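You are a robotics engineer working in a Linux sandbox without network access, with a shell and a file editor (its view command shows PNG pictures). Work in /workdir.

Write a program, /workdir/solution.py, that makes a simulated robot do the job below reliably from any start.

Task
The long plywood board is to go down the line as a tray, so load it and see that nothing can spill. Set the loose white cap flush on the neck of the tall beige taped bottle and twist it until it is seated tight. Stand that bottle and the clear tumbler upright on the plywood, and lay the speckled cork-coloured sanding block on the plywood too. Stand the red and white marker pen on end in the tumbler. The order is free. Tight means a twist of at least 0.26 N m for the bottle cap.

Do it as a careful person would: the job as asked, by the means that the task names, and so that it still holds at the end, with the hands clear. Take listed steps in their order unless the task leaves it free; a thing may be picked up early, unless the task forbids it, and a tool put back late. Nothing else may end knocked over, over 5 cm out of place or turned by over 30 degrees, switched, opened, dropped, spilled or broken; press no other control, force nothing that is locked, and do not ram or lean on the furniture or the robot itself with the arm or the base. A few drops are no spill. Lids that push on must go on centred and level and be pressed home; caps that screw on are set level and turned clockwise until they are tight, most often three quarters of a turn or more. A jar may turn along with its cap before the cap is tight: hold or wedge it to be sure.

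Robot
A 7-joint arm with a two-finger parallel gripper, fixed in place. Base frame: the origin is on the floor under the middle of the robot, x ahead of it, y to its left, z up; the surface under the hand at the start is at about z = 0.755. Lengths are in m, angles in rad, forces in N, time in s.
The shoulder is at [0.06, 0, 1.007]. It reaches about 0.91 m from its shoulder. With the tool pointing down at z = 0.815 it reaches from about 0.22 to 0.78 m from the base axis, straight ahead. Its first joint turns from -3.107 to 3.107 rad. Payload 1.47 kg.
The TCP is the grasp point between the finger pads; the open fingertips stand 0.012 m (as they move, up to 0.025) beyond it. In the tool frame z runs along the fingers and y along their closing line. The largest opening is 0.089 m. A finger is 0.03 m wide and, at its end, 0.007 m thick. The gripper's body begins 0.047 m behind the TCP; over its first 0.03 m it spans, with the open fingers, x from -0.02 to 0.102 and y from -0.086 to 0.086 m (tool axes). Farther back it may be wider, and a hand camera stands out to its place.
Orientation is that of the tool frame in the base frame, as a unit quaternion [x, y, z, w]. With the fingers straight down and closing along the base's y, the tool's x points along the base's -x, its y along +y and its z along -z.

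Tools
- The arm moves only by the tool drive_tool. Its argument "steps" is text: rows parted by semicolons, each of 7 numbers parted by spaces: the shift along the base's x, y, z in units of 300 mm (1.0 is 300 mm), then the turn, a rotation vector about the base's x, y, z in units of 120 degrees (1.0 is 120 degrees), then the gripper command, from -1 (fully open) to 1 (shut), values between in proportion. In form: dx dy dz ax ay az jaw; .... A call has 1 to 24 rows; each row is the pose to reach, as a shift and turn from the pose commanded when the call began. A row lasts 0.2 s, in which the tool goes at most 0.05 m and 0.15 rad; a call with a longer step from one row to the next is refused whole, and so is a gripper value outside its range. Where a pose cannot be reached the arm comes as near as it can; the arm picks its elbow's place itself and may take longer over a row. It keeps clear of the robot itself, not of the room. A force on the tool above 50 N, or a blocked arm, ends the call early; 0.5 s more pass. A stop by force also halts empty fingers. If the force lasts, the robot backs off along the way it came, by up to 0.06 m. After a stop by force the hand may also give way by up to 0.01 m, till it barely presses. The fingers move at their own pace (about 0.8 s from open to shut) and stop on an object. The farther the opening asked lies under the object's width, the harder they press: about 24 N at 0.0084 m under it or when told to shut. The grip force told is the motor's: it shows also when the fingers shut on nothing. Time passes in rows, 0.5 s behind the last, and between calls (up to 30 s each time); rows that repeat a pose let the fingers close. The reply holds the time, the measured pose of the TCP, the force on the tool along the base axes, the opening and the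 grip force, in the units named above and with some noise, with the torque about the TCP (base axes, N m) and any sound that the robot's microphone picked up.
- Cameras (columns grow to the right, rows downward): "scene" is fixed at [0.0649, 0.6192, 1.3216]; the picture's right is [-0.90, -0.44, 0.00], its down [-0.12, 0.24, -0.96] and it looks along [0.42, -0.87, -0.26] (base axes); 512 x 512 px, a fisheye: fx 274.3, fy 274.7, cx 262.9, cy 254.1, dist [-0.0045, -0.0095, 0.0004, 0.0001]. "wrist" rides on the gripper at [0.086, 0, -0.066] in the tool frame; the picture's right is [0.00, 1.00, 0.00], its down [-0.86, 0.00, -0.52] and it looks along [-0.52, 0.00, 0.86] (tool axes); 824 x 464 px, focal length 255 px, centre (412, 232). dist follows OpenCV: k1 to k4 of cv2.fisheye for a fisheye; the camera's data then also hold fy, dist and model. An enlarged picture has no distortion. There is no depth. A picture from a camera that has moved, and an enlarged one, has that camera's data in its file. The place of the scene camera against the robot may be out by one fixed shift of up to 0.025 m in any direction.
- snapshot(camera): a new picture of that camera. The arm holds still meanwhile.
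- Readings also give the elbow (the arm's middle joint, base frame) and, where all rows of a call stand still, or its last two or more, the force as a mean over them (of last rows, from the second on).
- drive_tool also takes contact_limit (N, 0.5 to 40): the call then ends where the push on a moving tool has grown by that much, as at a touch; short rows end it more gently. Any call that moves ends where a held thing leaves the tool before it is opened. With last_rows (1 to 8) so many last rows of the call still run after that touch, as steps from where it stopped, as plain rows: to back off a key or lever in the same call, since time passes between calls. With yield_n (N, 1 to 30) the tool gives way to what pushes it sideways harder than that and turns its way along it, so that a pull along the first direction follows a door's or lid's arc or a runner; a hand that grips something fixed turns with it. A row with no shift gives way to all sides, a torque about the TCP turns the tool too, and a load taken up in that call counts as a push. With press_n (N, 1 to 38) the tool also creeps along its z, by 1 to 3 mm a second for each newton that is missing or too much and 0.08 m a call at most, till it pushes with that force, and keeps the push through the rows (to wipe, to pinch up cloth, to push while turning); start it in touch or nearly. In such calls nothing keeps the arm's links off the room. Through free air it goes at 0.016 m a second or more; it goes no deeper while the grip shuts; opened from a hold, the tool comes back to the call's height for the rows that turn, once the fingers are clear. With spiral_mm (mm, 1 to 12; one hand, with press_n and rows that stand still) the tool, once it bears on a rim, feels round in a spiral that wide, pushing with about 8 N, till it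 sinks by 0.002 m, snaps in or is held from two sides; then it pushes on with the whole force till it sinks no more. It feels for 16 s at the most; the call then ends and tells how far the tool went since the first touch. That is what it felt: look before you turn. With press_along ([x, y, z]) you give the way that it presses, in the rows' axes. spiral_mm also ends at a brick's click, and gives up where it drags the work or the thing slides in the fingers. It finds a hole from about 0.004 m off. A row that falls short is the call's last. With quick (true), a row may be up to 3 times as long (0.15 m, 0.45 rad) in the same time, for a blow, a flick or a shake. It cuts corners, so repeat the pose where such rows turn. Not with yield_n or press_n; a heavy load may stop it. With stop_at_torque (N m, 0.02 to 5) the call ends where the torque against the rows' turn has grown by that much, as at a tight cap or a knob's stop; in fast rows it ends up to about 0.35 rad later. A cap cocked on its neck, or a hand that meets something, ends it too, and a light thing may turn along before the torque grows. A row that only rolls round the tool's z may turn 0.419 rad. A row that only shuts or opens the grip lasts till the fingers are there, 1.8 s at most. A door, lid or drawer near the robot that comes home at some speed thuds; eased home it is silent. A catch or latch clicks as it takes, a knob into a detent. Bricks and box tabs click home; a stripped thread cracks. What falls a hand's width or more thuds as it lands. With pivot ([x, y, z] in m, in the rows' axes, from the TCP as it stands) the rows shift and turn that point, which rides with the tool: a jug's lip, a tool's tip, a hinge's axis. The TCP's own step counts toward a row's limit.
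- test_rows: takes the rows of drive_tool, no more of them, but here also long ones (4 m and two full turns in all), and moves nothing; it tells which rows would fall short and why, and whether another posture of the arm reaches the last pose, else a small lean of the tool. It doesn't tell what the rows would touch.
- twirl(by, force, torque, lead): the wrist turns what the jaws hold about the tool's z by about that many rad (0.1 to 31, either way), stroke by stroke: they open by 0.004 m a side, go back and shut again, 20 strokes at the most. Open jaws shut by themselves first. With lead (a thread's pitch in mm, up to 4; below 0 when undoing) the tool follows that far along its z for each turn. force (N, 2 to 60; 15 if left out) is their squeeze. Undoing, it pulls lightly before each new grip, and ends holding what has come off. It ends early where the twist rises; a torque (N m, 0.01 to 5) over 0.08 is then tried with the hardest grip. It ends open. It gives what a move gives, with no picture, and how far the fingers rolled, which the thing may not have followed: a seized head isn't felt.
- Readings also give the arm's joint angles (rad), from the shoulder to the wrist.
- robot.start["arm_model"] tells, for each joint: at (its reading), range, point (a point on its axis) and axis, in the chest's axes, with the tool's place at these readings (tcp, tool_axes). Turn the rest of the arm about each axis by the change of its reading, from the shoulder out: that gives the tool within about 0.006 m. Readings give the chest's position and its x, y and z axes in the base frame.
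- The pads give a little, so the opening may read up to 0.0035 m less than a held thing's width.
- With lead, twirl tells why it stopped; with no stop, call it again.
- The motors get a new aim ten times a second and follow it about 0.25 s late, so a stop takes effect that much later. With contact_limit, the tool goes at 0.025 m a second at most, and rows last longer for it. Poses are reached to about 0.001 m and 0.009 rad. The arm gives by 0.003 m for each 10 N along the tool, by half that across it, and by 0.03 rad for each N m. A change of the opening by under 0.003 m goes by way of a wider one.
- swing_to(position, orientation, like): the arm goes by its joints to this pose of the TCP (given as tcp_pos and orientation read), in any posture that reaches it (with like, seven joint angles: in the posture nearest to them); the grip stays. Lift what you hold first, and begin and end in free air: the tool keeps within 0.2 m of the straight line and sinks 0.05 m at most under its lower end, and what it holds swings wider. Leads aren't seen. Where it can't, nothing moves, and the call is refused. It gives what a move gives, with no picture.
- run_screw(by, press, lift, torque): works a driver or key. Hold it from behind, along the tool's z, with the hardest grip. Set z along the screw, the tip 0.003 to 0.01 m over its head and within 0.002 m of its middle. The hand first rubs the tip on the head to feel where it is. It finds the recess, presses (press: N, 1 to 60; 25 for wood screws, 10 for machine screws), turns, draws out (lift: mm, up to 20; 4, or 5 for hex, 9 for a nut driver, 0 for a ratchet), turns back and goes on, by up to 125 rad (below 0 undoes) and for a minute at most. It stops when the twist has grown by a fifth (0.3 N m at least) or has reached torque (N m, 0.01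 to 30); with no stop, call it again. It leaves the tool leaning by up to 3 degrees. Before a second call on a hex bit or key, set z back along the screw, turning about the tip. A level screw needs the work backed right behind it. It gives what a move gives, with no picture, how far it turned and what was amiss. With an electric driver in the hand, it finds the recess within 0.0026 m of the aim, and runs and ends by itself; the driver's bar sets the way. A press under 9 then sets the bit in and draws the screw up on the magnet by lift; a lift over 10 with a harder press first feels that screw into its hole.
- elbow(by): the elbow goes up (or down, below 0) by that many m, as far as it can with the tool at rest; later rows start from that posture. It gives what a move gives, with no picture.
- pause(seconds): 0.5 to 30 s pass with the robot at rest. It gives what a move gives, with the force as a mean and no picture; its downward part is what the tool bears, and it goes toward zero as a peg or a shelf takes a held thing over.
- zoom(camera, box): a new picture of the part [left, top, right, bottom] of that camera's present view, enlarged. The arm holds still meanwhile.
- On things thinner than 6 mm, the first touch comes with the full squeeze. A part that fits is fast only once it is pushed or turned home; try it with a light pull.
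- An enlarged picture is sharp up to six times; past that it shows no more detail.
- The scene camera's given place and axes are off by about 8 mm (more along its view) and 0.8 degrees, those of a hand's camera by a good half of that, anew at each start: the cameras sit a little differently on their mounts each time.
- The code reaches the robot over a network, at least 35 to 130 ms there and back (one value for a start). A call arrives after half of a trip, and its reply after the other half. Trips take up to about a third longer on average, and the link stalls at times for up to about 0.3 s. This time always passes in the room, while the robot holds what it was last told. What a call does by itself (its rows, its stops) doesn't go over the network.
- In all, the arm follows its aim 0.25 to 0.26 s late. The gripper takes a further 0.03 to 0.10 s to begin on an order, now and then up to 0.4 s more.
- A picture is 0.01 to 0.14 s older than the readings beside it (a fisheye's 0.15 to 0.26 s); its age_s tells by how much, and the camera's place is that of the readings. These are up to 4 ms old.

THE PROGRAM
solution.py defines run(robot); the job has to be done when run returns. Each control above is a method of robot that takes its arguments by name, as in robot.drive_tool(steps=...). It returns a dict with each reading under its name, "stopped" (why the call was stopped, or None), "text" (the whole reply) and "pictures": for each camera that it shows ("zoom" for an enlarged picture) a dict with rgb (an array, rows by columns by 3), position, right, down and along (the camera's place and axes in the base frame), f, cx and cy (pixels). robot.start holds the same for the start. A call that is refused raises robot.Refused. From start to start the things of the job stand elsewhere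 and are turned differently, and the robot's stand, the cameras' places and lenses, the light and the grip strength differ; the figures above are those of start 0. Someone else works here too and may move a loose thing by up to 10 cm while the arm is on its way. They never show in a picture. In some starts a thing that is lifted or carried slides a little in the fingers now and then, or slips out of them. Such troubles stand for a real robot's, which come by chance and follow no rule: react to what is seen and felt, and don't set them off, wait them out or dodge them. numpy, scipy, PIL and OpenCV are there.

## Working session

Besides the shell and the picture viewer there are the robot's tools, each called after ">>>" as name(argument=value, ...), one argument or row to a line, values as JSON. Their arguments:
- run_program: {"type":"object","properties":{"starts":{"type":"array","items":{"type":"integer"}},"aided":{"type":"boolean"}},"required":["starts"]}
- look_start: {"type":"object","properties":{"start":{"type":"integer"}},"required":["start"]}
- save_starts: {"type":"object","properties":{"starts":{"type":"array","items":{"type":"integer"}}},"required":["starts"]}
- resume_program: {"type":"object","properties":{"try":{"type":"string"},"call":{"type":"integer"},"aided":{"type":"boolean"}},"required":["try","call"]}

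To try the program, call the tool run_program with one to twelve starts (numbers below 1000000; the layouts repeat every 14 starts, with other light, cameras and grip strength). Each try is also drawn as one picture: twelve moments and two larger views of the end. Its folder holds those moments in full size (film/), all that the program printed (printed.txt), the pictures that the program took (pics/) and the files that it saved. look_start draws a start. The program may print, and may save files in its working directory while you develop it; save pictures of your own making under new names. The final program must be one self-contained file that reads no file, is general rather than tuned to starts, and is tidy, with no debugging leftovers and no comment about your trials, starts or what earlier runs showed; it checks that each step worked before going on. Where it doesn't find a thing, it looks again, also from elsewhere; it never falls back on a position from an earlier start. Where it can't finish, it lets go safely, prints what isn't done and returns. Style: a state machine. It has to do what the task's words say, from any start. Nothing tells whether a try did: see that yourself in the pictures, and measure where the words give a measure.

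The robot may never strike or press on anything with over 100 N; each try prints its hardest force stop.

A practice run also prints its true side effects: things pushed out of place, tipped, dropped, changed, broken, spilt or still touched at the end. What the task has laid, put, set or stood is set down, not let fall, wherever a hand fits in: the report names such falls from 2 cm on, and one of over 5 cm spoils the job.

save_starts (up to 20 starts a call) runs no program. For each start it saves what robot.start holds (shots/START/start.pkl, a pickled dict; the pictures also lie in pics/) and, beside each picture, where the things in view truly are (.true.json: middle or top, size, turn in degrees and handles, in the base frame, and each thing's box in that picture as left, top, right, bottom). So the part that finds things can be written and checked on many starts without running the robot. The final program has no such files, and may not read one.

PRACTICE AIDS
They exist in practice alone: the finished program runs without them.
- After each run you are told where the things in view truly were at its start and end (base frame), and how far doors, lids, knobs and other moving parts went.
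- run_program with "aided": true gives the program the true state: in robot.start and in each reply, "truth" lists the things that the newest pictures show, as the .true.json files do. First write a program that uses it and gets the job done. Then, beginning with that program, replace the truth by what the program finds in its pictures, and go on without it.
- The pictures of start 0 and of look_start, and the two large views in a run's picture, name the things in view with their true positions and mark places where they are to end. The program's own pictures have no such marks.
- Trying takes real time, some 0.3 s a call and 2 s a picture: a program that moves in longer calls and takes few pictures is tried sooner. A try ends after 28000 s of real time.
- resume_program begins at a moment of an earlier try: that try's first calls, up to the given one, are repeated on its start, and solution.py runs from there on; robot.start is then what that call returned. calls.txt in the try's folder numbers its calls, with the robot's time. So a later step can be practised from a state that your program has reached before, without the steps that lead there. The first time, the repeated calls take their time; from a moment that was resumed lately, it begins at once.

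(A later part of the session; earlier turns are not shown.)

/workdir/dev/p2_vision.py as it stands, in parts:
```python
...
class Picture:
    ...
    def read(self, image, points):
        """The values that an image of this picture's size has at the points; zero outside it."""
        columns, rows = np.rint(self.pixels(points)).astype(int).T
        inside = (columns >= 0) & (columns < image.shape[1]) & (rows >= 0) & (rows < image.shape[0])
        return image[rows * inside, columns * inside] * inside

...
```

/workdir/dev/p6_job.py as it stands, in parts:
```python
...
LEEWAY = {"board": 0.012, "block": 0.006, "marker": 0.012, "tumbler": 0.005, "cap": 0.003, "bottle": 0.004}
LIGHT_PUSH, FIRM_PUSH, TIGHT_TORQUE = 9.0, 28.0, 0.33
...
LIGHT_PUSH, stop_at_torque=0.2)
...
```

```bash
cd /workdir && cat dev/build.sh && cat dev/log.py && cat dev/p6_job.py
```

```text
#!/bin/sh
cd /workdir && cat dev/p1_head.py dev/p2_vision.py dev/p3_motion.py dev/p4_plan.py dev/p5_planner.py dev/p6_job.py "$@" > solution.py && python -c "import solution" && wc -l solution.py


import time
np.set_printoptions(precision=4, suppress=True, linewidth=200)
_lines = []
_print = print
def log(*a):
    _lines.append('  ' + ' '.join(str(x) for x in a))
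def print(*a):
    _lines.append(' '.join(str(x) for x in a)); _print(*a)
_run = run
def run(robot):
    try:
        _run(robot)
    finally:
        open('log.txt', 'w').write('\n'.join(_lines) + '\n')


# ---------------------------------------------------------------------------------------------------------------
# The job
# ---------------------------------------------------------------------------------------------------------------

class State(enum.Enum):
    SURVEY = enum.auto()
    CHOOSE = enum.auto()
    PICK = enum.auto()
    DELIVER = enum.auto()
    CHECK = enum.auto()
    SCREW = enum.auto()
    TIGHTEN = enum.auto()
    INSPECT = enum.auto()
    RECOVER = enum.auto()
    END = enum.auto()


@dataclass(frozen=True)
class Chore:
    name: str
    state: State
    kind: str
    goal: str = ""
    needs: "Chore" = None


LAY_BLOCK = Chore("lay the block on the board", State.PICK, "block", "board")
STAND_TUMBLER = Chore("stand the tumbler on the board", State.PICK, "tumbler", "board")
STAND_MARKER = Chore("stand the marker in the tumbler", State.PICK, "marker", "tumbler", STAND_TUMBLER)
SET_CAP = Chore("set the cap on the bottle", State.PICK, "cap", "bottle")
SCREW_CAP = Chore("screw the cap down", State.SCREW, "bottle", needs=SET_CAP)
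BOTTLE_TO_BELT = Chore("stand the bottle on the belt", State.PICK, "bottle", "belt", SCREW_CAP)
TIGHTEN_CAP = Chore("twist the cap tight", State.TIGHTEN, "bottle", needs=BOTTLE_TO_BELT)
STAND_BOTTLE = Chore("stand the bottle on the board", State.PICK, "bottle", "board", SCREW_CAP)
CHORES = [LAY_BLOCK, STAND_TUMBLER, STAND_MARKER, SET_CAP, SCREW_CAP, BOTTLE_TO_BELT, TIGHTEN_CAP, STAND_BOTTLE]
ATTEMPTS = 6

# Survey views: bearing from the board's, distance from the shoulder, height, twist and elevation (degrees).
SURVEY_VIEWS = [(28, 0.42, 1.27, 0, 0), (14, 0.62, 1.23, 0, -20), (0, 0.62, 1.24, 0, 10), (10, 0.50, 1.24, -80, 0),
                (-25, 0.42, 1.27, 0, 0), (-25, 0.50, 1.24, 80, 0), (-38, 0.60, 1.23, 0, -20), (-55, 0.40, 1.27, 0, 0)]
LEEWAY = {"board": 0.012, "block": 0.006, "marker": 0.012, "tumbler": 0.005, "cap": 0.003, "bottle": 0.004}
LIGHT_PUSH, FIRM_PUSH, TIGHT_TORQUE = 9.0, 28.0, 0.33


class Job:
    """The state machine. Each state is the method of its name and returns the next state."""

    def __init__(self, robot):
        self.arm = Arm(robot)
        self.bench = Bench()
        self.planner = Planner(self.arm.kinematics, self.bench)
        self.refusal = robot.Refused
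        self.done, self.attempts = set(), collections.Counter()
        self.chore = self.hold = None

    def run(self):
        state = State.SURVEY
        while state is not State.END:
            try:
                state = getattr(self, state.name.lower())()
            except (Trouble, self.refusal) as trouble:
                print(f"{state.name}: {trouble}")
                state = State.END if state is State.RECOVER else State.RECOVER
        log("attempts", [self.attempts[c] for c in CHORES], "cpu", round(time.process_time()))
        for chore in CHORES:
            if chore not in self.done:
                print(f"Not done: {chore.name}.")

    # The states.

    def survey(self):
        """Find the board, look over the bench around it, and find the other things and the clutter."""
        self.attempts[State.SURVEY] += 1
        pictures = []
        for azimuth in (28, -5, 60):
            pictures.append(self.survey_view(math.radians(azimuth), 0.36, 1.27, 0, 25))
            foot, _, score = match(FROM_AFAR["board"], pictures, BENCH_MIDDLE, BENCH_HALF)[0]
            if score > FROM_AFAR["board"].enough:
                break
        else:
            raise Trouble("the board is not in sight")
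        pictures += self.look_round(foot)
        if not self.arm.camera.calibrate(pictures):
            raise Trouble("the camera could not be calibrated")
        for kind, look in FROM_AFAR.items():
            foot, yaw, score = match(look, pictures, BENCH_MIDDLE, BENCH_HALF)[0]
            if score > look.enough or kind == "board":
                self.bench.note(Thing(kind, at_height(foot, BOARD_TOP if kind == "board" else self.bench.support(foot)), yaw))
            if kind == "board":
                self.arm.camera.balance(self.bench.belt_colour(*self.bench.from_above(pictures)))
        self.bench.chart(pictures)
        self.done.add(State.SURVEY)
        return State.CHOOSE

    def choose(self):
        """Take up the first chore that is still open and can be done."""
        if State.SURVEY not in self.done:
            return State.SURVEY if self.attempts[State.SURVEY] < 3 else State.END
        for chore in CHORES:
            if chore not in self.done and chore.needs in {None, *self.done} and self.attempts[chore] < ATTEMPTS:
                self.chore = chore
                self.attempts[chore] += 1
                return chore.state
        return State.END if State.INSPECT in self.done or self.attempts[State.INSPECT] >= 3 else State.INSPECT

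    def pick(self):
        """Look at the thing, go down around it, make sure that it is still there, and grip it."""
        kind, goal = self.chore.kind, self.chore.goal
        if goal in ("tumbler", "bottle"):
            self.locate(goal)
        elif kind == "tumbler" and "bottle" in self.bench.things:
            self.locate("bottle")
        thing = self.locate(kind)
        grasp = self.planner.pick(thing, goal)
        self.close_on(thing, grasp, GRIPS[kind])
        self.hold = Hold(thing, self.arm.pose)
        return State.DELIVER

    def deliver(self):
        """Carry the held thing to its goal, look whether that is still there, and set the thing down."""
        goal = self.chore.goal
        for _ in range(4):
            _, pose = self.planner.set_down(self.hold, goal)
            if pose is None:
                raise Trouble(f"no place for the {self.chore.kind} is within reach")
            entry = pose.raised(ENTRIES[goal])
            self.carry(self.planner.lookout(self.hold, entry) if goal == "tumbler" else entry)
            if goal == "belt" or self.stays(goal):
                break
        else:
            raise Trouble(f"the {goal} does not stay in its place")
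        if goal == "bottle":
            self.fit_cap(pose)
        else:
            self.carry(entry)
            self.put_down(pose, 0.02)
        self.let_go()
        return State.CHECK

    def check(self):
        """See that the chore's thing is where it belongs."""
        if not self.holds(self.chore):
            raise Trouble(f"the {self.chore.kind} is not where it belongs")
        self.done.add(self.chore)
        return State.CHOOSE

    def screw(self):
        """Turn the cap down its thread under a light push; it has to sink as it turns."""
        self.grip_cap(2.5)
        self.arm.drive([(STILL, STILL)] * 8, press_n=LIGHT_PUSH)
        before = self.arm.position[2]
        stopped = self.arm.drive([(STILL, -0.22 * row * UP) for row in range(1, 13)], press_n=LEEWAY = {"board": 0.012, "block": 0.006, "marker": 0.012, "tumbler": 0.005, "cap": 0.003, "bottle": 0.004}
LIGHT_PUSH, stop_at_torque=0.2)
        stopped = stopped or self.arm.drive([(STILL, -0.22 * row * UP) for row in range(1, 13)], press_n=LEEWAY = {"board": 0.012, "block": 0.006, "marker": 0.012, "tumbler": 0.005, "cap": 0.003, "bottle": 0.004}
LIGHT_PUSH, stop_at_torque=0.2)
        sunk = before - self.arm.position[2]
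        log("sunk", sunk, stopped)
        self.unload()
        self.let_go()
        if sunk < 0.001 and not stopped:
            raise Trouble("the cap did not sink as it turned")
        self.done.add(SCREW_CAP)
        return State.CHOOSE

    def tighten(self):
        """Push the bottle onto the belt, so that it cannot turn along, and twist the cap to its torque."""
        self.grip_cap(1.2)
        for _ in range(8):
            self.press(FIRM_PUSH)
            stopped = self.arm.drive([(STILL, -0.04 * row * UP) for row in range(1, 8)], stop_at_torque=TIGHT_TORQUE)
            log("twist", stopped, self.arm.reply["ft_torque"])
            self.unload()
            if stopped:
                break
        self.let_go()
        if not (stopped and "torque" in stopped):
            raise Trouble("the cap did not come tight")
        self.done.add(TIGHTEN_CAP)
        return State.CHOOSE

    def inspect(self):
        """Look at the loaded board once more, and open again any chore whose result has not lasted."""
        self.attempts[State.INSPECT] += 1
        undone = {chore for chore in (LAY_BLOCK, STAND_TUMBLER, STAND_MARKER, STAND_BOTTLE)
                  if chore in self.done and not self.holds(chore)}
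        self.done -= undone
        if not undone:
            self.done.add(State.INSPECT)
        return State.CHOOSE

    def recover(self):
        """Put back whatever is still in the hand, open it and rise."""
        if self.hold and self.gripping():
            grasp = self.hold.grasp
            self.carry(grasp.raised(0.025))
            self.put_down(grasp, 0.03)
        self.let_go()
        return State.CHOOSE

    # Looking.

    def survey_view(self, azimuth, distance, height, twist, elevation):
        place = at_height(self.arm.kinematics.shoulder, height) + distance * heading(azimuth)
        self.arm.swing(camera_pose(place, azimuth + math.radians(twist), math.radians(elevation)))
        return self.arm.snapshot()

    def look_round(self, board):
        return [self.survey_view(self.arm.kinematics.outward(board) + math.radians(offset), *view)
                for offset, *view in SURVEY_VIEWS]

    def look_for(self, kind):
        return FROM_NEAR["capped bottle" if kind == "bottle" and "cap" not in self.bench.things else kind]

    def spot(self, kind, guess, half, hidden=()):
        """Look from where the hand is for a thing within `half` of a guess; None if it is not there."""
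        look = self.look_for(kind)
        picture = self.arm.zoom(guess + look.layers[0][0] * UP, half + look.radius + 0.01).without(hidden)
        foot, yaw, score = recognise(look, picture, guess, half, self.bench.support)
        log(f"spot {kind} {foot.round(4)} yaw {math.degrees(yaw):.0f} score {score:.2f} off {1000 * apart(foot, guess):.1f}")
        return Thing(kind, foot, yaw) if score > look.enough else None

    def guesses(self, kind):
        """Where to look for a thing: where it was last, and then wherever a new survey suggests."""
        if kind in self.bench.things:
            yield self.bench.things[kind].foot
        pictures = self.look_round(self.bench.things["board"].foot)
        for foot, _, _ in match(FROM_AFAR[kind], pictures, BENCH_MIDDLE, BENCH_HALF, count=3):
            yield foot

    def locate(self, kind):
        """Find a thing and measure its place from overhead."""
        for guess in self.guesses(kind):
            for side in range(2):
                thing = self.view(kind, guess, side, 0.12)
                if thing and apart(thing.foot, guess) > 0.02:
                    thing = self.view(kind, thing.foot, side, 0.03)
                if thing:
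                    self.bench.note(thing)
                    return thing
        raise Trouble(f"the {kind} is not to be found")

    def view(self, kind, guess, side, half):
        pose = next(itertools.islice(self.planner.views(guess), side, None), None)
        if pose is None:
            return None
        self.arm.swing(pose)
        return self.spot(kind, guess, half)

    def stays(self, kind):
        """Whether a thing is still where it was taken to be; if it is seen elsewhere, that is noted."""
        known = self.bench.things[kind]
        hidden = [self.hold.outline(self.arm.pose)] if self.hold else []
        if kind == "board":
            hidden += [shape(thing) for thing in self.bench.things.values() if thing is not known]
        for half in (0.02, 0.12):
            thing = self.spot(kind, known.foot, half, hidden)
            if thing and apart(thing.foot, known.foot) < LEEWAY[kind] and abs(math.sin(thing.yaw - known.yaw)) < 0.1:
                return True
        if thing is None:
            raise Trouble(f"the {kind} is no longer in sight")
        self.bench.note(thing)
        return False

    def holds(self, chore):
        """Whether the result of a chore is seen to be there."""
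        if chore is STAND_MARKER:
            tumbler, pictures = self.bench.things["tumbler"], []
            for pose in self.planner.views(tumbler.foot):
                self.arm.swing(pose)
                pictures.append(self.arm.zoom(tumbler.foot + 0.07 * UP, 0.12))
                if any(marker_stands([other, pictures[-1]], tumbler) for other in pictures[:-1]):
                    return True
            return False
        if chore is SET_CAP:
            bottle = self.bench.things["bottle"]
            seated = apart(self.locate("bottle").foot, bottle.foot) < 0.004
            self.bench.note(bottle)
            return seated
        thing = self.locate(chore.kind)
        if chore.goal == "board":
            return inside_board(self.bench.things["board"], shape(thing)).min() > -0.004
        return self.bench.inside_belt(thing.foot) > BOTTLE_RADIUS

    # Handling.

    def gripping(self):
        return abs(self.arm.opening - self.hold.grip.width) < 0.008

    def close_on(self, thing, grasp, grip):
        """Come down on a thing from above, looking on the way whether it is still there, and shut the fingers."""
        self.arm.swing(self.planner.high_over(grasp))
        self.arm.set_jaws(grip.opening)
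        self.arm.move(grasp.raised(HOVER))
        if not self.stays(thing.kind):
            raise Trouble(f"the {thing.kind} has been moved")
        if self.arm.lower(grasp.position[2], 4.0, 0.004):
            self.planner.failed.append(grasp)
            raise Trouble(f"the hand touched something on its way to the {thing.kind}")
        if not self.stays(thing.kind):
            raise Trouble(f"the {thing.kind} has been moved")
        self.arm.set_jaws(0.0)
        log("grasp", thing.kind, np.degrees([self.arm.kinematics.twist(grasp), grasp.tilt]).round(), self.arm.opening, self.arm.reply["joint angles"])
        if abs(self.arm.opening - grip.width) > 0.005:
            raise Trouble(f"the fingers did not close on the {thing.kind}")

    def carry(self, end):
        start = self.arm.pose
        if apart(start.position, end.position) < 0.02 and start.position[2] > end.position[2] - 0.01:
            stops = [end]
        else:
            lowest = self.hold.outline(start)[:, 2].min()
            lift = max(LEDGE_TOP + 0.025 - lowest, 0.0)
            if self.hold.thing.kind == "cap":
                lift = max(lift, end.position[2] - start.position[2])
            stops = self.planner.route(self.hold, start, end, lift)
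        log("route", [(stop.position.round(3).tolist(), round(float(self.arm.kinematics.twist(stop)), 1)) for stop in stops])
        for stop in stops:
            self.arm.move(stop, 0.03)
            if not self.gripping():
                raise Trouble(f"the {self.hold.thing.kind} slipped out of the fingers")
        log("", self.arm.reply["joint angles"])

    def put_down(self, pose, tolerance):
        """Lower the held thing until it is felt to stand, about where it should."""
        touched = self.arm.lower(pose.position[2] - 0.01, 3.0, 0.0025)
        log("put down", touched, round(1000 * (self.arm.position[2] - pose.position[2]), 1), self.arm.force, self.arm.opening)
        if not touched or self.arm.position[2] - pose.position[2] > tolerance:
            raise Trouble(f"the {self.hold.thing.kind} did not come to rest where it should")

    def fit_cap(self, pose):
        self.arm.move(pose.raised(CAP_ENTRY + 0.005))
        self.arm.move(pose.raised(CAP_ENTRY + 0.004))
        touched = self.arm.lower(pose.position[2] - 0.004, 3.0, 0.001)
        log("fit cap", touched, (1000 * (self.arm.position - pose.position)).round(1), self.arm.force)
        if not touched or self.arm.position[2] - pose.position[2] > 0.003:
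            raise Trouble("the cap did not go onto the neck")

    def let_go(self):
        """Open the fingers where they are, and rise clear of the bench."""
        if self.hold:
            thing = self.hold.left_at(self.arm.pose)
            if self.gripping() and self.chore is STAND_MARKER and thing.foot[2] > LEDGE_TOP + 0.005:
                self.bench.things.pop("marker")
                thing = replace(self.bench.things["tumbler"], kind="standing marker")
            if self.gripping() and self.chore is SET_CAP and thing.foot[2] > LEDGE_TOP + 0.1:
                self.bench.things.pop("cap")
            else:
                self.bench.things[thing.kind] = replace(thing, foot=at_height(thing.foot, self.bench.support(thing.foot)))
            self.hold = None
        self.arm.set_jaws(min(self.arm.opening + 0.022, FULL_OPENING))
        if self.arm.position[2] < SAFE_HEIGHT - 0.01:
            self.arm.move(self.arm.pose.raised(0.04), 0.02)
            self.arm.move(self.planner.high_over(self.arm.pose))
        self.arm.set_jaws(FULL_OPENING)

    def grip_cap(self, twist):
        """Grip the cap on the bottle from straight above, clear of the bottle's collar."""
        bottle = self.bench.things["bottle"] if self.attempts[SCREW_CAP] == 1 and self.chore is SCREW_CAP else self.locate("bottle")
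        grip = GRIPS["cap"]
        height = CAPPED_HEIGHT - CAP_HEIGHT + 0.005 + finger_reach(grip.width)
        self.close_on(bottle, Pose(bottle.foot + height * UP, self.arm.kinematics.outward(bottle.foot) + twist), grip)

    def press(self, push):
        """Push down on the cap, steering so that the bottle bears on the middle of its foot."""
        start, axis = self.arm.position, self.arm.axes[:, 2]
        outward = heading(self.arm.kinematics.outward(start))
        force = STILL
        for stage in range(1, 9):
            sink = (push * min(stage / 3, 1) - force[2]) * 0.0006
            shift = at_height(start - self.arm.position + 0.0003 * force, -sink) - 0.15 * sink * outward
            spin = np.cross(self.arm.axes[:, 2], axis)
            self.arm.drive([(shift / 2, spin / 2)] + [(shift, spin)] * 3)
            force, torque = self.arm.force, np.array(self.arm.reply["ft_torque"])
            bearing_point = (np.cross(UP, torque) - (start[2] - BELT_TOP) * force)[:2] / (force[2] + BOTTLE_WEIGHT)
            if stage >= 3 and np.linalg.norm(bearing_point) < 0.005 and abs(force[2] - push) < 2:
                break
        log("press", stage, force, bearing_point.round(4), (1000 * (self.arm.position - start)).round(1))

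    def unload(self):
        """Take the push off, so that the hand does not spring when it opens."""
        outward = heading(self.arm.kinematics.outward(self.arm.position))
        for _ in range(3):
            if abs(self.arm.force[2]) < 2:
                break
            shift = self.arm.force[2] * 0.0006 * (UP + 0.15 * outward)
            self.arm.drive([(shift / 2, STILL), (shift, STILL)])


def run(robot):
    Job(robot).run()
```

```bash
cd /workdir && python - <<'E'
s=open('dev/p6_job.py').read()
bad='press_n=LEEWAY = {"board": 0.012, "block": 0.006, "marker": 0.012, "tumbler": 0.005, "cap": 0.003, "bottle": 0.004}\nLIGHT_PUSH, stop'
s=s.replace(bad,'press_n=LIGHT_PUSH, stop')
open('dev/p6_job.py','w').write(s)
E
dev/build.sh dev/log.py; cat dev/p1_head.py dev/p2_vision.py
```

```text
1397 solution.py
"""Load the plywood tray with the sanding block, the tumbler with the marker in it and the capped bottle.

The hand camera surveys the bench, calibrates its own mount and finds the things by their shapes and
colours. A state machine then takes the chores one by one: look, plan, grip, carry, set down, check.
The cap gets its last twist on the rubber belt, where a downward push keeps the bottle from turning.
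Lengths are in m, angles in rad, forces in N.
"""
import collections
import copy
import enum
import itertools
import math
from dataclasses import dataclass, replace

import cv2
import numpy as np
from scipy.optimize import least_squares
from scipy.spatial import cKDTree
from scipy.spatial.transform import Rotation

UP = np.array([0.0, 0.0, 1.0])
STILL = np.zeros(3)

# The bench: the heights of its steel ledge, its belt and the board on that, and the square that is searched.
LEDGE_TOP, BELT_TOP, BOARD_TOP = 0.755, 0.747, 0.753
BENCH_MIDDLE, BENCH_HALF = np.array([0.45, 0.15, 0.752]), 0.75

# The things of the job.
BOARD_LENGTH, BOARD_WIDTH = 0.364, 0.135
BLOCK_LENGTH, BLOCK_WIDTH, BLOCK_HEIGHT = 0.110, 0.062, 0.030
MARKER_LENGTH, MARKER_RADIUS = 0.135, 0.009
TUMBLER_RADIUS, TUMBLER_HEIGHT = 0.040, 0.092
CAP_RADIUS, CAP_HEIGHT = 0.0165, 0.016
BOTTLE_RADIUS, BOTTLE_HEIGHT, CAPPED_HEIGHT = 0.029, 0.253, 0.257
CAP_ENTRY, TUMBLER_FLOOR = 0.009, 0.014
BOTTLE_WEIGHT = 5.5

# The hand, in the tool frame.
FULL_OPENING = 0.0888
CAMERA_PLACE = np.array([0.086, 0.0, -0.066])
CAMERA_AXES = np.array([[0.0, -0.856, -0.517], [1.0, 0.0, 0.0], [0.0, -0.517, 0.856]])
CAMERA_TILT = math.radians(31.1)
PICTURE_SIZE, FOCAL_LENGTH = np.array([824, 464]), 255.0

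# The arm.
ELBOW_RANGE = (0.75, 2.85)
SAFE_HEIGHT = 1.12


def turn(vector):
    """The rotation matrix of a rotation vector."""
    return cv2.Rodrigues(np.asarray(vector, float))[0]


def turn_between(start, end):
    """The rotation vector, in base axes, that takes one orientation to another."""
    return Rotation.from_matrix(end @ start.T).as_rotvec()


def lean(azimuth, tilt):
    """Tool axes with the camera on the side of `azimuth` and the fingers tilted that way from straight down."""
    return turn(azimuth * UP) @ turn([0.0, -tilt, 0.0]) @ np.diag([1.0, -1.0, -1.0])


def heading(angle):
    return np.array([math.cos(angle), math.sin(angle), 0.0])


def bearing(vector):
    return math.atan2(vector[1], vector[0])


def wrap(angle):
    return (angle + math.pi) % (2 * math.pi) - math.pi


def apart(a, b):
    """The level distance between two points."""
    return math.hypot(a[0] - b[0], a[1] - b[1])


def at_height(point, z):
    return np.array([point[0], point[1], z])


def finger_reach(opening):
    """How far the fingertips stand beyond the TCP at an opening."""
    return float(np.interp(opening, [0.0, 0.018, 0.034, 0.049, 0.067, 0.080, 0.089],
                           [0.0244, 0.0255, 0.0248, 0.0230, 0.0196, 0.0158, 0.0124]))


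def hand_boxes(opening):
    """The hand as boxes (lowest corner, highest corner); the two fingers come first."""
    pad, tip = opening / 2, finger_reach(opening)
    knuckle = 0.056 + 0.36 * opening
    sides = [((-0.015, pad, tip - 0.042), (0.015, pad + 0.011, tip)),
             ((-0.015, pad, tip - 0.060), (0.015, pad + 0.022, tip - 0.030)),
             ((-0.010, 0.020, -0.095), (0.010, knuckle, -0.042))]
    boxes = []
    for low, high in sides:
        boxes += [(low, high), ((low[0], -high[1], low[2]), (high[0], -low[1], high[2]))]
    boxes += [((-0.024, -0.050, -0.085), (0.024, 0.050, -0.047)),
              ((-0.038, -0.050, -0.190), (0.038, 0.050, -0.085)),
              ((-0.058, -0.018, -0.125), (-0.030, 0.018, -0.087)),
              ((0.035, -0.006, -0.135), (0.080, 0.006, -0.095)),
              ((0.076, -0.015, -0.102), (0.113, 0.015, -0.064))]
    return np.array(boxes)


def corners(box):
    return np.array(list(itertools.product(*box.T)))


@dataclass
class Thing:
    """Where a thing is: the middle of its underside, and the way its long axis points."""
    kind: str
    foot: np.ndarray
    yaw: float = 0.0
    score: float = 0.0


# ---------------------------------------------------------------------------------------------------------------
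# Seeing
# ---------------------------------------------------------------------------------------------------------------

class Camera:
    """What is learnt about the hand camera: the error of its mount, and its colour cast."""

    def __init__(self):
        self.mount = np.zeros(6)
        self.gains = np.ones(3, np.float32)

    def calibrate(self, pictures):
        """Find the mount error under which the rays to matched features meet. Tells whether that worked."""
        sift = cv2.SIFT_create(3000, contrastThreshold=0.02, enable_precise_upscale=True)
        rays, marks = [], []
        for picture in pictures:
            points, described = sift.detectAndCompute(cv2.cvtColor(picture.rgb, cv2.COLOR_RGB2GRAY), picture.clear)
            flat = (np.array([point.pt for point in points]).reshape(-1, 2) - picture.centre) / picture.focal
            ray = np.c_[flat, np.ones(len(flat))]
            rays.append(ray / np.linalg.norm(ray, axis=1, keepdims=True))
            marks.append(described)
        pairs = [(i, j, rays[i][best.queryIdx], rays[j][best.trainIdx])
                 for i, j in itertools.combinations(range(len(pictures)), 2) if min(len(rays[i]), len(rays[j])) > 2
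                 for best, second in cv2.BFMatcher().knnMatch(marks[i], marks[j], k=2)
                 if best.distance < 0.75 * second.distance]
        if len(pairs) < 100:
            return False
        first, second, ray_a, ray_b = map(np.array, zip(*pairs))
        given_axes = np.array([picture.given_axes for picture in pictures])
        given_places = np.array([picture.given_place for picture in pictures])

        def misses(mount):
            axes, places = given_axes @ turn(mount[:3]), given_places + given_axes @ mount[3:]
            a, b = np.einsum("nij,nj->ni", axes[first], ray_a), np.einsum("nij,nj->ni", axes[second], ray_b)
            base, normal = places[second] - places[first], np.cross(a, b)
            square = (normal ** 2).sum(1) + 1e-9
            depths = np.array([(np.cross(base, ray) * normal).sum(1) / square for ray in (b, a)])
            return (base * normal).sum(1) / np.sqrt(square) / (np.hypot(*depths) + 1e-9), depths

        mount = np.zeros(6)
        for gate, spread in ((0.03, 0.004), (0.006, 0.0015), (0.003, 0.001)):
            miss, depths = misses(mount)
            good = (np.abs(miss) < gate) & (depths.min(0) > 0.15) & (depths.max(0) < 3.0)
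            mount = least_squares(lambda x: np.r_[misses(x)[0][good] / spread, x[:3] / 0.02, x[3:] / 0.01],
                                  mount, loss="cauchy").x
        if good.sum() < 100:
            return False
        self.mount = mount
        return True

    def balance(self, belt):
        """Correct the gains so that the colour seen on the belt becomes its plain grey-green."""
        gains = self.gains * BELT_COLOUR / belt
        self.gains = (gains / gains.mean()).astype(np.float32)


class Picture:
    """A picture of the hand camera, with the pixels that the hand itself covers masked out."""

    def __init__(self, data, camera, opening):
        self.rgb = np.ascontiguousarray(data["rgb"], dtype=np.uint8)
        self.camera = camera
        self.focal = float(data["f"])
        self.centre = np.array([data["cx"], data["cy"]]) - 0.5
        self.given_place = np.array(data["position"], float)
        self.given_axes = np.array([data["right"], data["down"], data["along"]], float).T
        self.clear = np.full(self.rgb.shape[:2], 255, np.uint8)
        tool = self.given_axes @ CAMERA_AXES.T
        margin = np.array([[-1.0], [1.0]]) * [0.003, 0.001, 0.003]
        for box in hand_boxes(opening)[:7]:
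            self.blank(self.given_place + (corners(box + margin) - CAMERA_PLACE) @ tool.T)

    @property
    def place(self):
        return self.given_place + self.given_axes @ self.camera.mount[3:]

    @property
    def colours(self):
        return cv2.GaussianBlur(self.rgb, (0, 0), 1.0) * self.camera.gains

    def pixels(self, points):
        """Column and row of each point; far outside the picture for points behind the camera."""
        local = (points - self.place) @ (self.given_axes @ turn(self.camera.mount[:3]))
        flat = local[..., :2] / np.maximum(local[..., 2:], 1e-3)
        return np.clip(flat * self.focal + self.centre, -2e4, 2e4).astype(np.float32)

    def blank(self, points):
        """Mask out what the convex hull of the points covers."""
        cv2.fillConvexPoly(self.clear, cv2.convexHull(np.rint(self.pixels(points)).astype(np.int32)), 0)

    def without(self, bodies):
        """A copy with some bodies, given as points, masked out."""
        other = copy.copy(self)
        other.clear = self.clear.copy()
        for points in bodies:
            other.blank(points)
        return other

    def read(self, image, points):
        """The values that an image of this picture's size has at the points; zero outside it."""
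        columns, rows = np.rint(self.pixels(points)).astype(int).T
        inside = (columns >= 0) & (columns < image.shape[1]) & (rows >= 0) & (rows < image.shape[0])
        return image[rows * inside, columns * inside] * inside

    def spread(self, points, step):
        """The colours seen at a level grid of points `step` apart, and where they are seen at all."""
        pixels = self.pixels(points)
        blur = 0.4 * step * self.focal / max(np.abs(self.place[2] - points[0, 0, 2]), 0.05)
        rgb = cv2.GaussianBlur(self.rgb, (0, 0), blur) if blur > 0.7 else self.rgb
        colours = cv2.remap(rgb, pixels, None, cv2.INTER_LINEAR, borderMode=cv2.BORDER_REPLICATE)
        seen = cv2.remap(self.clear, pixels, None, cv2.INTER_NEAREST) > 0
        return colours.astype(np.float32) * self.camera.gains, seen


BELT_COLOUR = np.array([97.0, 107.0, 105.0])


def ramp(values, low, high):
    return np.clip((values - low) / (high - low), 0.0, 1.0)


def warmth(colours):
    return (colours[..., 0] - colours[..., 2]) / (colours[..., 0] + colours[..., 2] + 20)


def redness(colours):
    return (colours[..., 0] - colours[..., 1]) / (colours[..., 0] + colours[..., 1] + 20)


def wood(colours, step):
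    return ramp(warmth(colours), 0.09, 0.17) * ramp(redness(colours), 0.26, 0.20) * ramp(colours[..., 0], 40, 70)


def cork(colours, step):
    """Wood colour that is speckled: its shade varies in every direction, unlike at an edge."""
    down, across = np.gradient(cv2.GaussianBlur(np.log(colours[..., 1] + 10), (0, 0), max(0.0006 / step, 0.3)))
    xx, yy, xy = (cv2.GaussianBlur(part, (0, 0), 0.0025 / step) for part in (across ** 2, down ** 2, across * down))
    weakest = np.maximum((xx + yy) / 2 - np.hypot((xx - yy) / 2, xy), 0)
    return wood(colours, step) * ramp(np.sqrt(weakest), 0.014, 0.026)


def red(colours, step):
    return ramp(redness(colours), 0.14, 0.26) * ramp(colours[..., 2] / (colours[..., 1] + 1), 0.7, 0.85)


def white(colours, step):
    return ramp(colours.min(-1), 90, 150) * ramp(np.abs(warmth(colours) - 0.02), 0.12, 0.07)


def beige(colours, step):
    warm = warmth(colours)
    return ramp(warm, 0.025, 0.055) * ramp(warm, 0.22, 0.17) * ramp(colours[..., 0], 45, 70)


def edges(colours, step):
    """The direction of clear edges as a doubled angle, so that both sides of a line agree."""
    smooth = cv2.GaussianBlur(colours, (0, 0), 0.7)
    slope = (cv2.Scharr(smooth, -1, 1, 0) + 1j * cv2.Scharr(smooth, -1, 0, 1)) / 32
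    return (slope ** 2).sum(-1) / ((np.abs(slope) ** 2).sum(-1) + 30)


def patch(length, width, shift=0.0):
    """A template that wants its feature inside a rectangle."""
    def weights(x, y, step):
        return ramp(np.maximum(np.abs(x - shift) - length / 2, np.abs(y) - width / 2), step / 2, -step / 2)
    return weights


def framed(length, width, band, shift=0.0):
    """A template that wants its feature inside a rectangle and not in a band around it."""
    def weights(x, y, step):
        inside = patch(length, width, shift)(x, y, step)
        around = patch(length + 2 * band, width + 2 * band, shift)(x, y, step) - inside
        return inside - around * inside.sum() / around.sum()
    return weights


def disc(radius, hole=-1.0):
    def weights(x, y, step):
        distance = np.hypot(x, y)
        return ramp(distance - radius, step / 2, -step / 2) * (distance > hole)
    return weights


def ring(radius):
    """A template that wants edges running along a circle."""
    def weights(x, y, step):
        return np.exp(-0.5 * ((np.hypot(x, y) - radius) / step) ** 2 - 2j * np.arctan2(y, x))
    return weights


@dataclass
class Look:
    """How a thing looks: layers of (height over its foot, feature, template, weight)."""
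    layers: list
    radius: float
    period: float = 0.0
    step: float = 0.002
    enough: float = 0.5


def marker_layers(height):
    """The red cap, the red tail and the white barrel between them."""
    return [(height, red, framed(0.046, 0.018, 0.005, 0.0445), 2), (height, red, framed(0.010, 0.015, 0.005, -0.0625), 1),
            (height, white, patch(0.070, 0.010, -0.018), 1)]


BLOCK_LAYERS = [(BLOCK_HEIGHT, cork, framed(BLOCK_LENGTH, BLOCK_WIDTH, 0.012), 1),
                (BLOCK_HEIGHT, cork, patch(BLOCK_LENGTH, BLOCK_WIDTH), 1)]
BOARD_LOOK = Look([(0.0, wood, framed(BOARD_LENGTH, BOARD_WIDTH, 0.02), 1)], 0.23, math.pi, 0.005, 0.6)
FROM_AFAR = {
    "board": BOARD_LOOK,
    "block": Look(BLOCK_LAYERS, 0.085, math.pi, 0.0025, 0.4),
    "marker": Look(marker_layers(MARKER_RADIUS), 0.08, 2 * math.pi, 0.003, 0.35),
    "tumbler": Look([(TUMBLER_HEIGHT, edges, ring(0.039), 2), (0.003, edges, ring(0.027), 1)], 0.05, enough=0.15),
    "cap": Look([(CAP_HEIGHT, edges, ring(CAP_RADIUS), 3), (CAP_HEIGHT, white, disc(0.013), 1)], 0.025, enough=0.35),
    "bottle": Look([(z, beige, disc(BOTTLE_RADIUS), 1) for z in (0.02, 0.07, 0.12, 0.17, 0.21)], 0.035,
                   step=0.004, enough=0.4),
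}
FROM_NEAR = {
    "board": replace(BOARD_LOOK, step=0.002),
    "block": Look(BLOCK_LAYERS, 0.085, math.pi, 0.0008, 0.66),
    "marker": Look(marker_layers(0.015), 0.08, 2 * math.pi, 0.0008, 0.5),
    "tumbler": Look([(TUMBLER_HEIGHT, edges, ring(0.039), 1)], 0.045, step=0.0008, enough=0.45),
    "cap": Look([(CAP_HEIGHT, edges, ring(0.0163), 4), (CAP_HEIGHT, white, disc(0.013), 1)], 0.02,
                step=0.0004, enough=0.5),
    "bottle": Look([(BOTTLE_HEIGHT, edges, ring(0.0128), 3), (0.22, beige, disc(0.024, 0.020), 1)], 0.027,
                   step=0.0004, enough=0.5),
    "capped bottle": Look([(CAPPED_HEIGHT + 0.001, edges, ring(0.0163), 3), (CAPPED_HEIGHT, white, disc(0.013), 1),
                           (0.21, beige, disc(0.026, 0.022), 1)], 0.029, step=0.0004, enough=0.5),
}


def level_grid(middle, half, step):
    """Points of a square level grid; x grows with the column and y with the row."""
    ticks = np.arange(-round(half / step), round(half / step) + 1) * step
    return np.stack([*np.meshgrid(ticks, ticks), np.zeros((len(ticks),) * 2)], -1) + middle


def correlate(image, kernel):
    if np.iscomplexobj(kernel):
        return correlate(image.real, kernel.real) - correlate(image.imag, kernel.imag)
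    return cv2.matchTemplate(np.ascontiguousarray(image, np.float32), np.ascontiguousarray(kernel, np.float32),
                             cv2.TM_CCORR)


def match(look, pictures, middle, half, yaws=None, count=1):
    """The best places for a look within `half` of `middle`, as a list of (foot, yaw, score)."""
    step = look.step
    kernel_grid, places = level_grid(STILL, look.radius, step), level_grid(middle, half, step)
    grid = level_grid(middle, (len(kernel_grid) // 2 + len(places) // 2) * step, step)
    fused = {}
    for height, feature, _, _ in look.layers:
        if (height, feature) not in fused:
            total, views = 0.0, 0.0
            for picture in pictures:
                colours, seen = picture.spread(grid + height * UP, step)
                total, views = total + feature(colours, step) * seen, views + seen
            fused[height, feature] = total, views
    if yaws is None:
        yaws = np.arange(0.0, look.period, math.radians(5)) if look.period else [0.0]
    best, best_yaw = np.full(places.shape[:2], -1.0), np.zeros(places.shape[:2])
    for yaw in yaws:
        x, y = kernel_grid @ heading(yaw), kernel_grid @ heading(yaw + math.pi / 2)
        score = 0.0
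        for height, feature, template, weight in look.layers:
            total, views = fused[height, feature]
            kernel = template(x, y, step)
            for part in [kernel] if np.iscomplexobj(kernel) else [np.maximum(kernel, 0), np.minimum(kernel, 0)]:
                if part.any():
                    least = np.abs(part).sum() * max(0.5, 0.35 * len(pictures))
                    score = score + weight * correlate(total, part) / np.maximum(correlate(views, np.abs(part)), least)
        score /= sum(layer[3] for layer in look.layers)
        best_yaw[score > best] = yaw
        best = np.maximum(best, score)
    found = []
    for _ in range(count):
        peak = np.unravel_index(best.argmax(), best.shape)
        distance = np.linalg.norm(places - places[peak], axis=-1)
        weights = np.maximum(best - best[peak] + 0.04, 0) * (distance < 3.5 * step)
        found.append(((places * weights[..., None]).sum((0, 1)) / weights.sum(), best_yaw[peak], best[peak]))
        best[distance < max(look.radius / 2, 0.02)] = -1.0
    return found




def recognise(look, picture, guess, half, support):
    """The best place for a look within `half` of a guess, found roughly and then finely."""
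    rough = replace(look, step=2.5 * look.step)
    (foot, yaw, _), = match(rough, [picture], guess, half)
    yaws = yaw + np.radians(np.arange(-6, 7)) if look.period else None
    return match(look, [picture], at_height(foot, support(foot)), 0.012, yaws)[0]


def marker_stands(pictures, tumbler):
    """Whether pictures from several sides agree on a red end over the tumbler's rim and a barrel inside it."""
    def agreed(features, radius, low, high):
        points = np.vstack([level_grid(tumbler.foot + z * UP, radius, 0.003).reshape(-1, 3)
                            for z in np.arange(low, high, 0.003)])
        return np.all([picture.read(sum(feature(picture.colours, 0) for feature in features) > 0.4, points)
                       for picture in pictures], 0).sum()

    log("marker", agreed([red], 0.07, TUMBLER_HEIGHT + 0.02, MARKER_LENGTH + 0.015), agreed([red, white], 0.024, 0.025, 0.06))
    return (agreed([red], 0.07, TUMBLER_HEIGHT + 0.02, MARKER_LENGTH + 0.015) > 8
            and agreed([red, white], 0.024, 0.025, 0.06) > 30)
```

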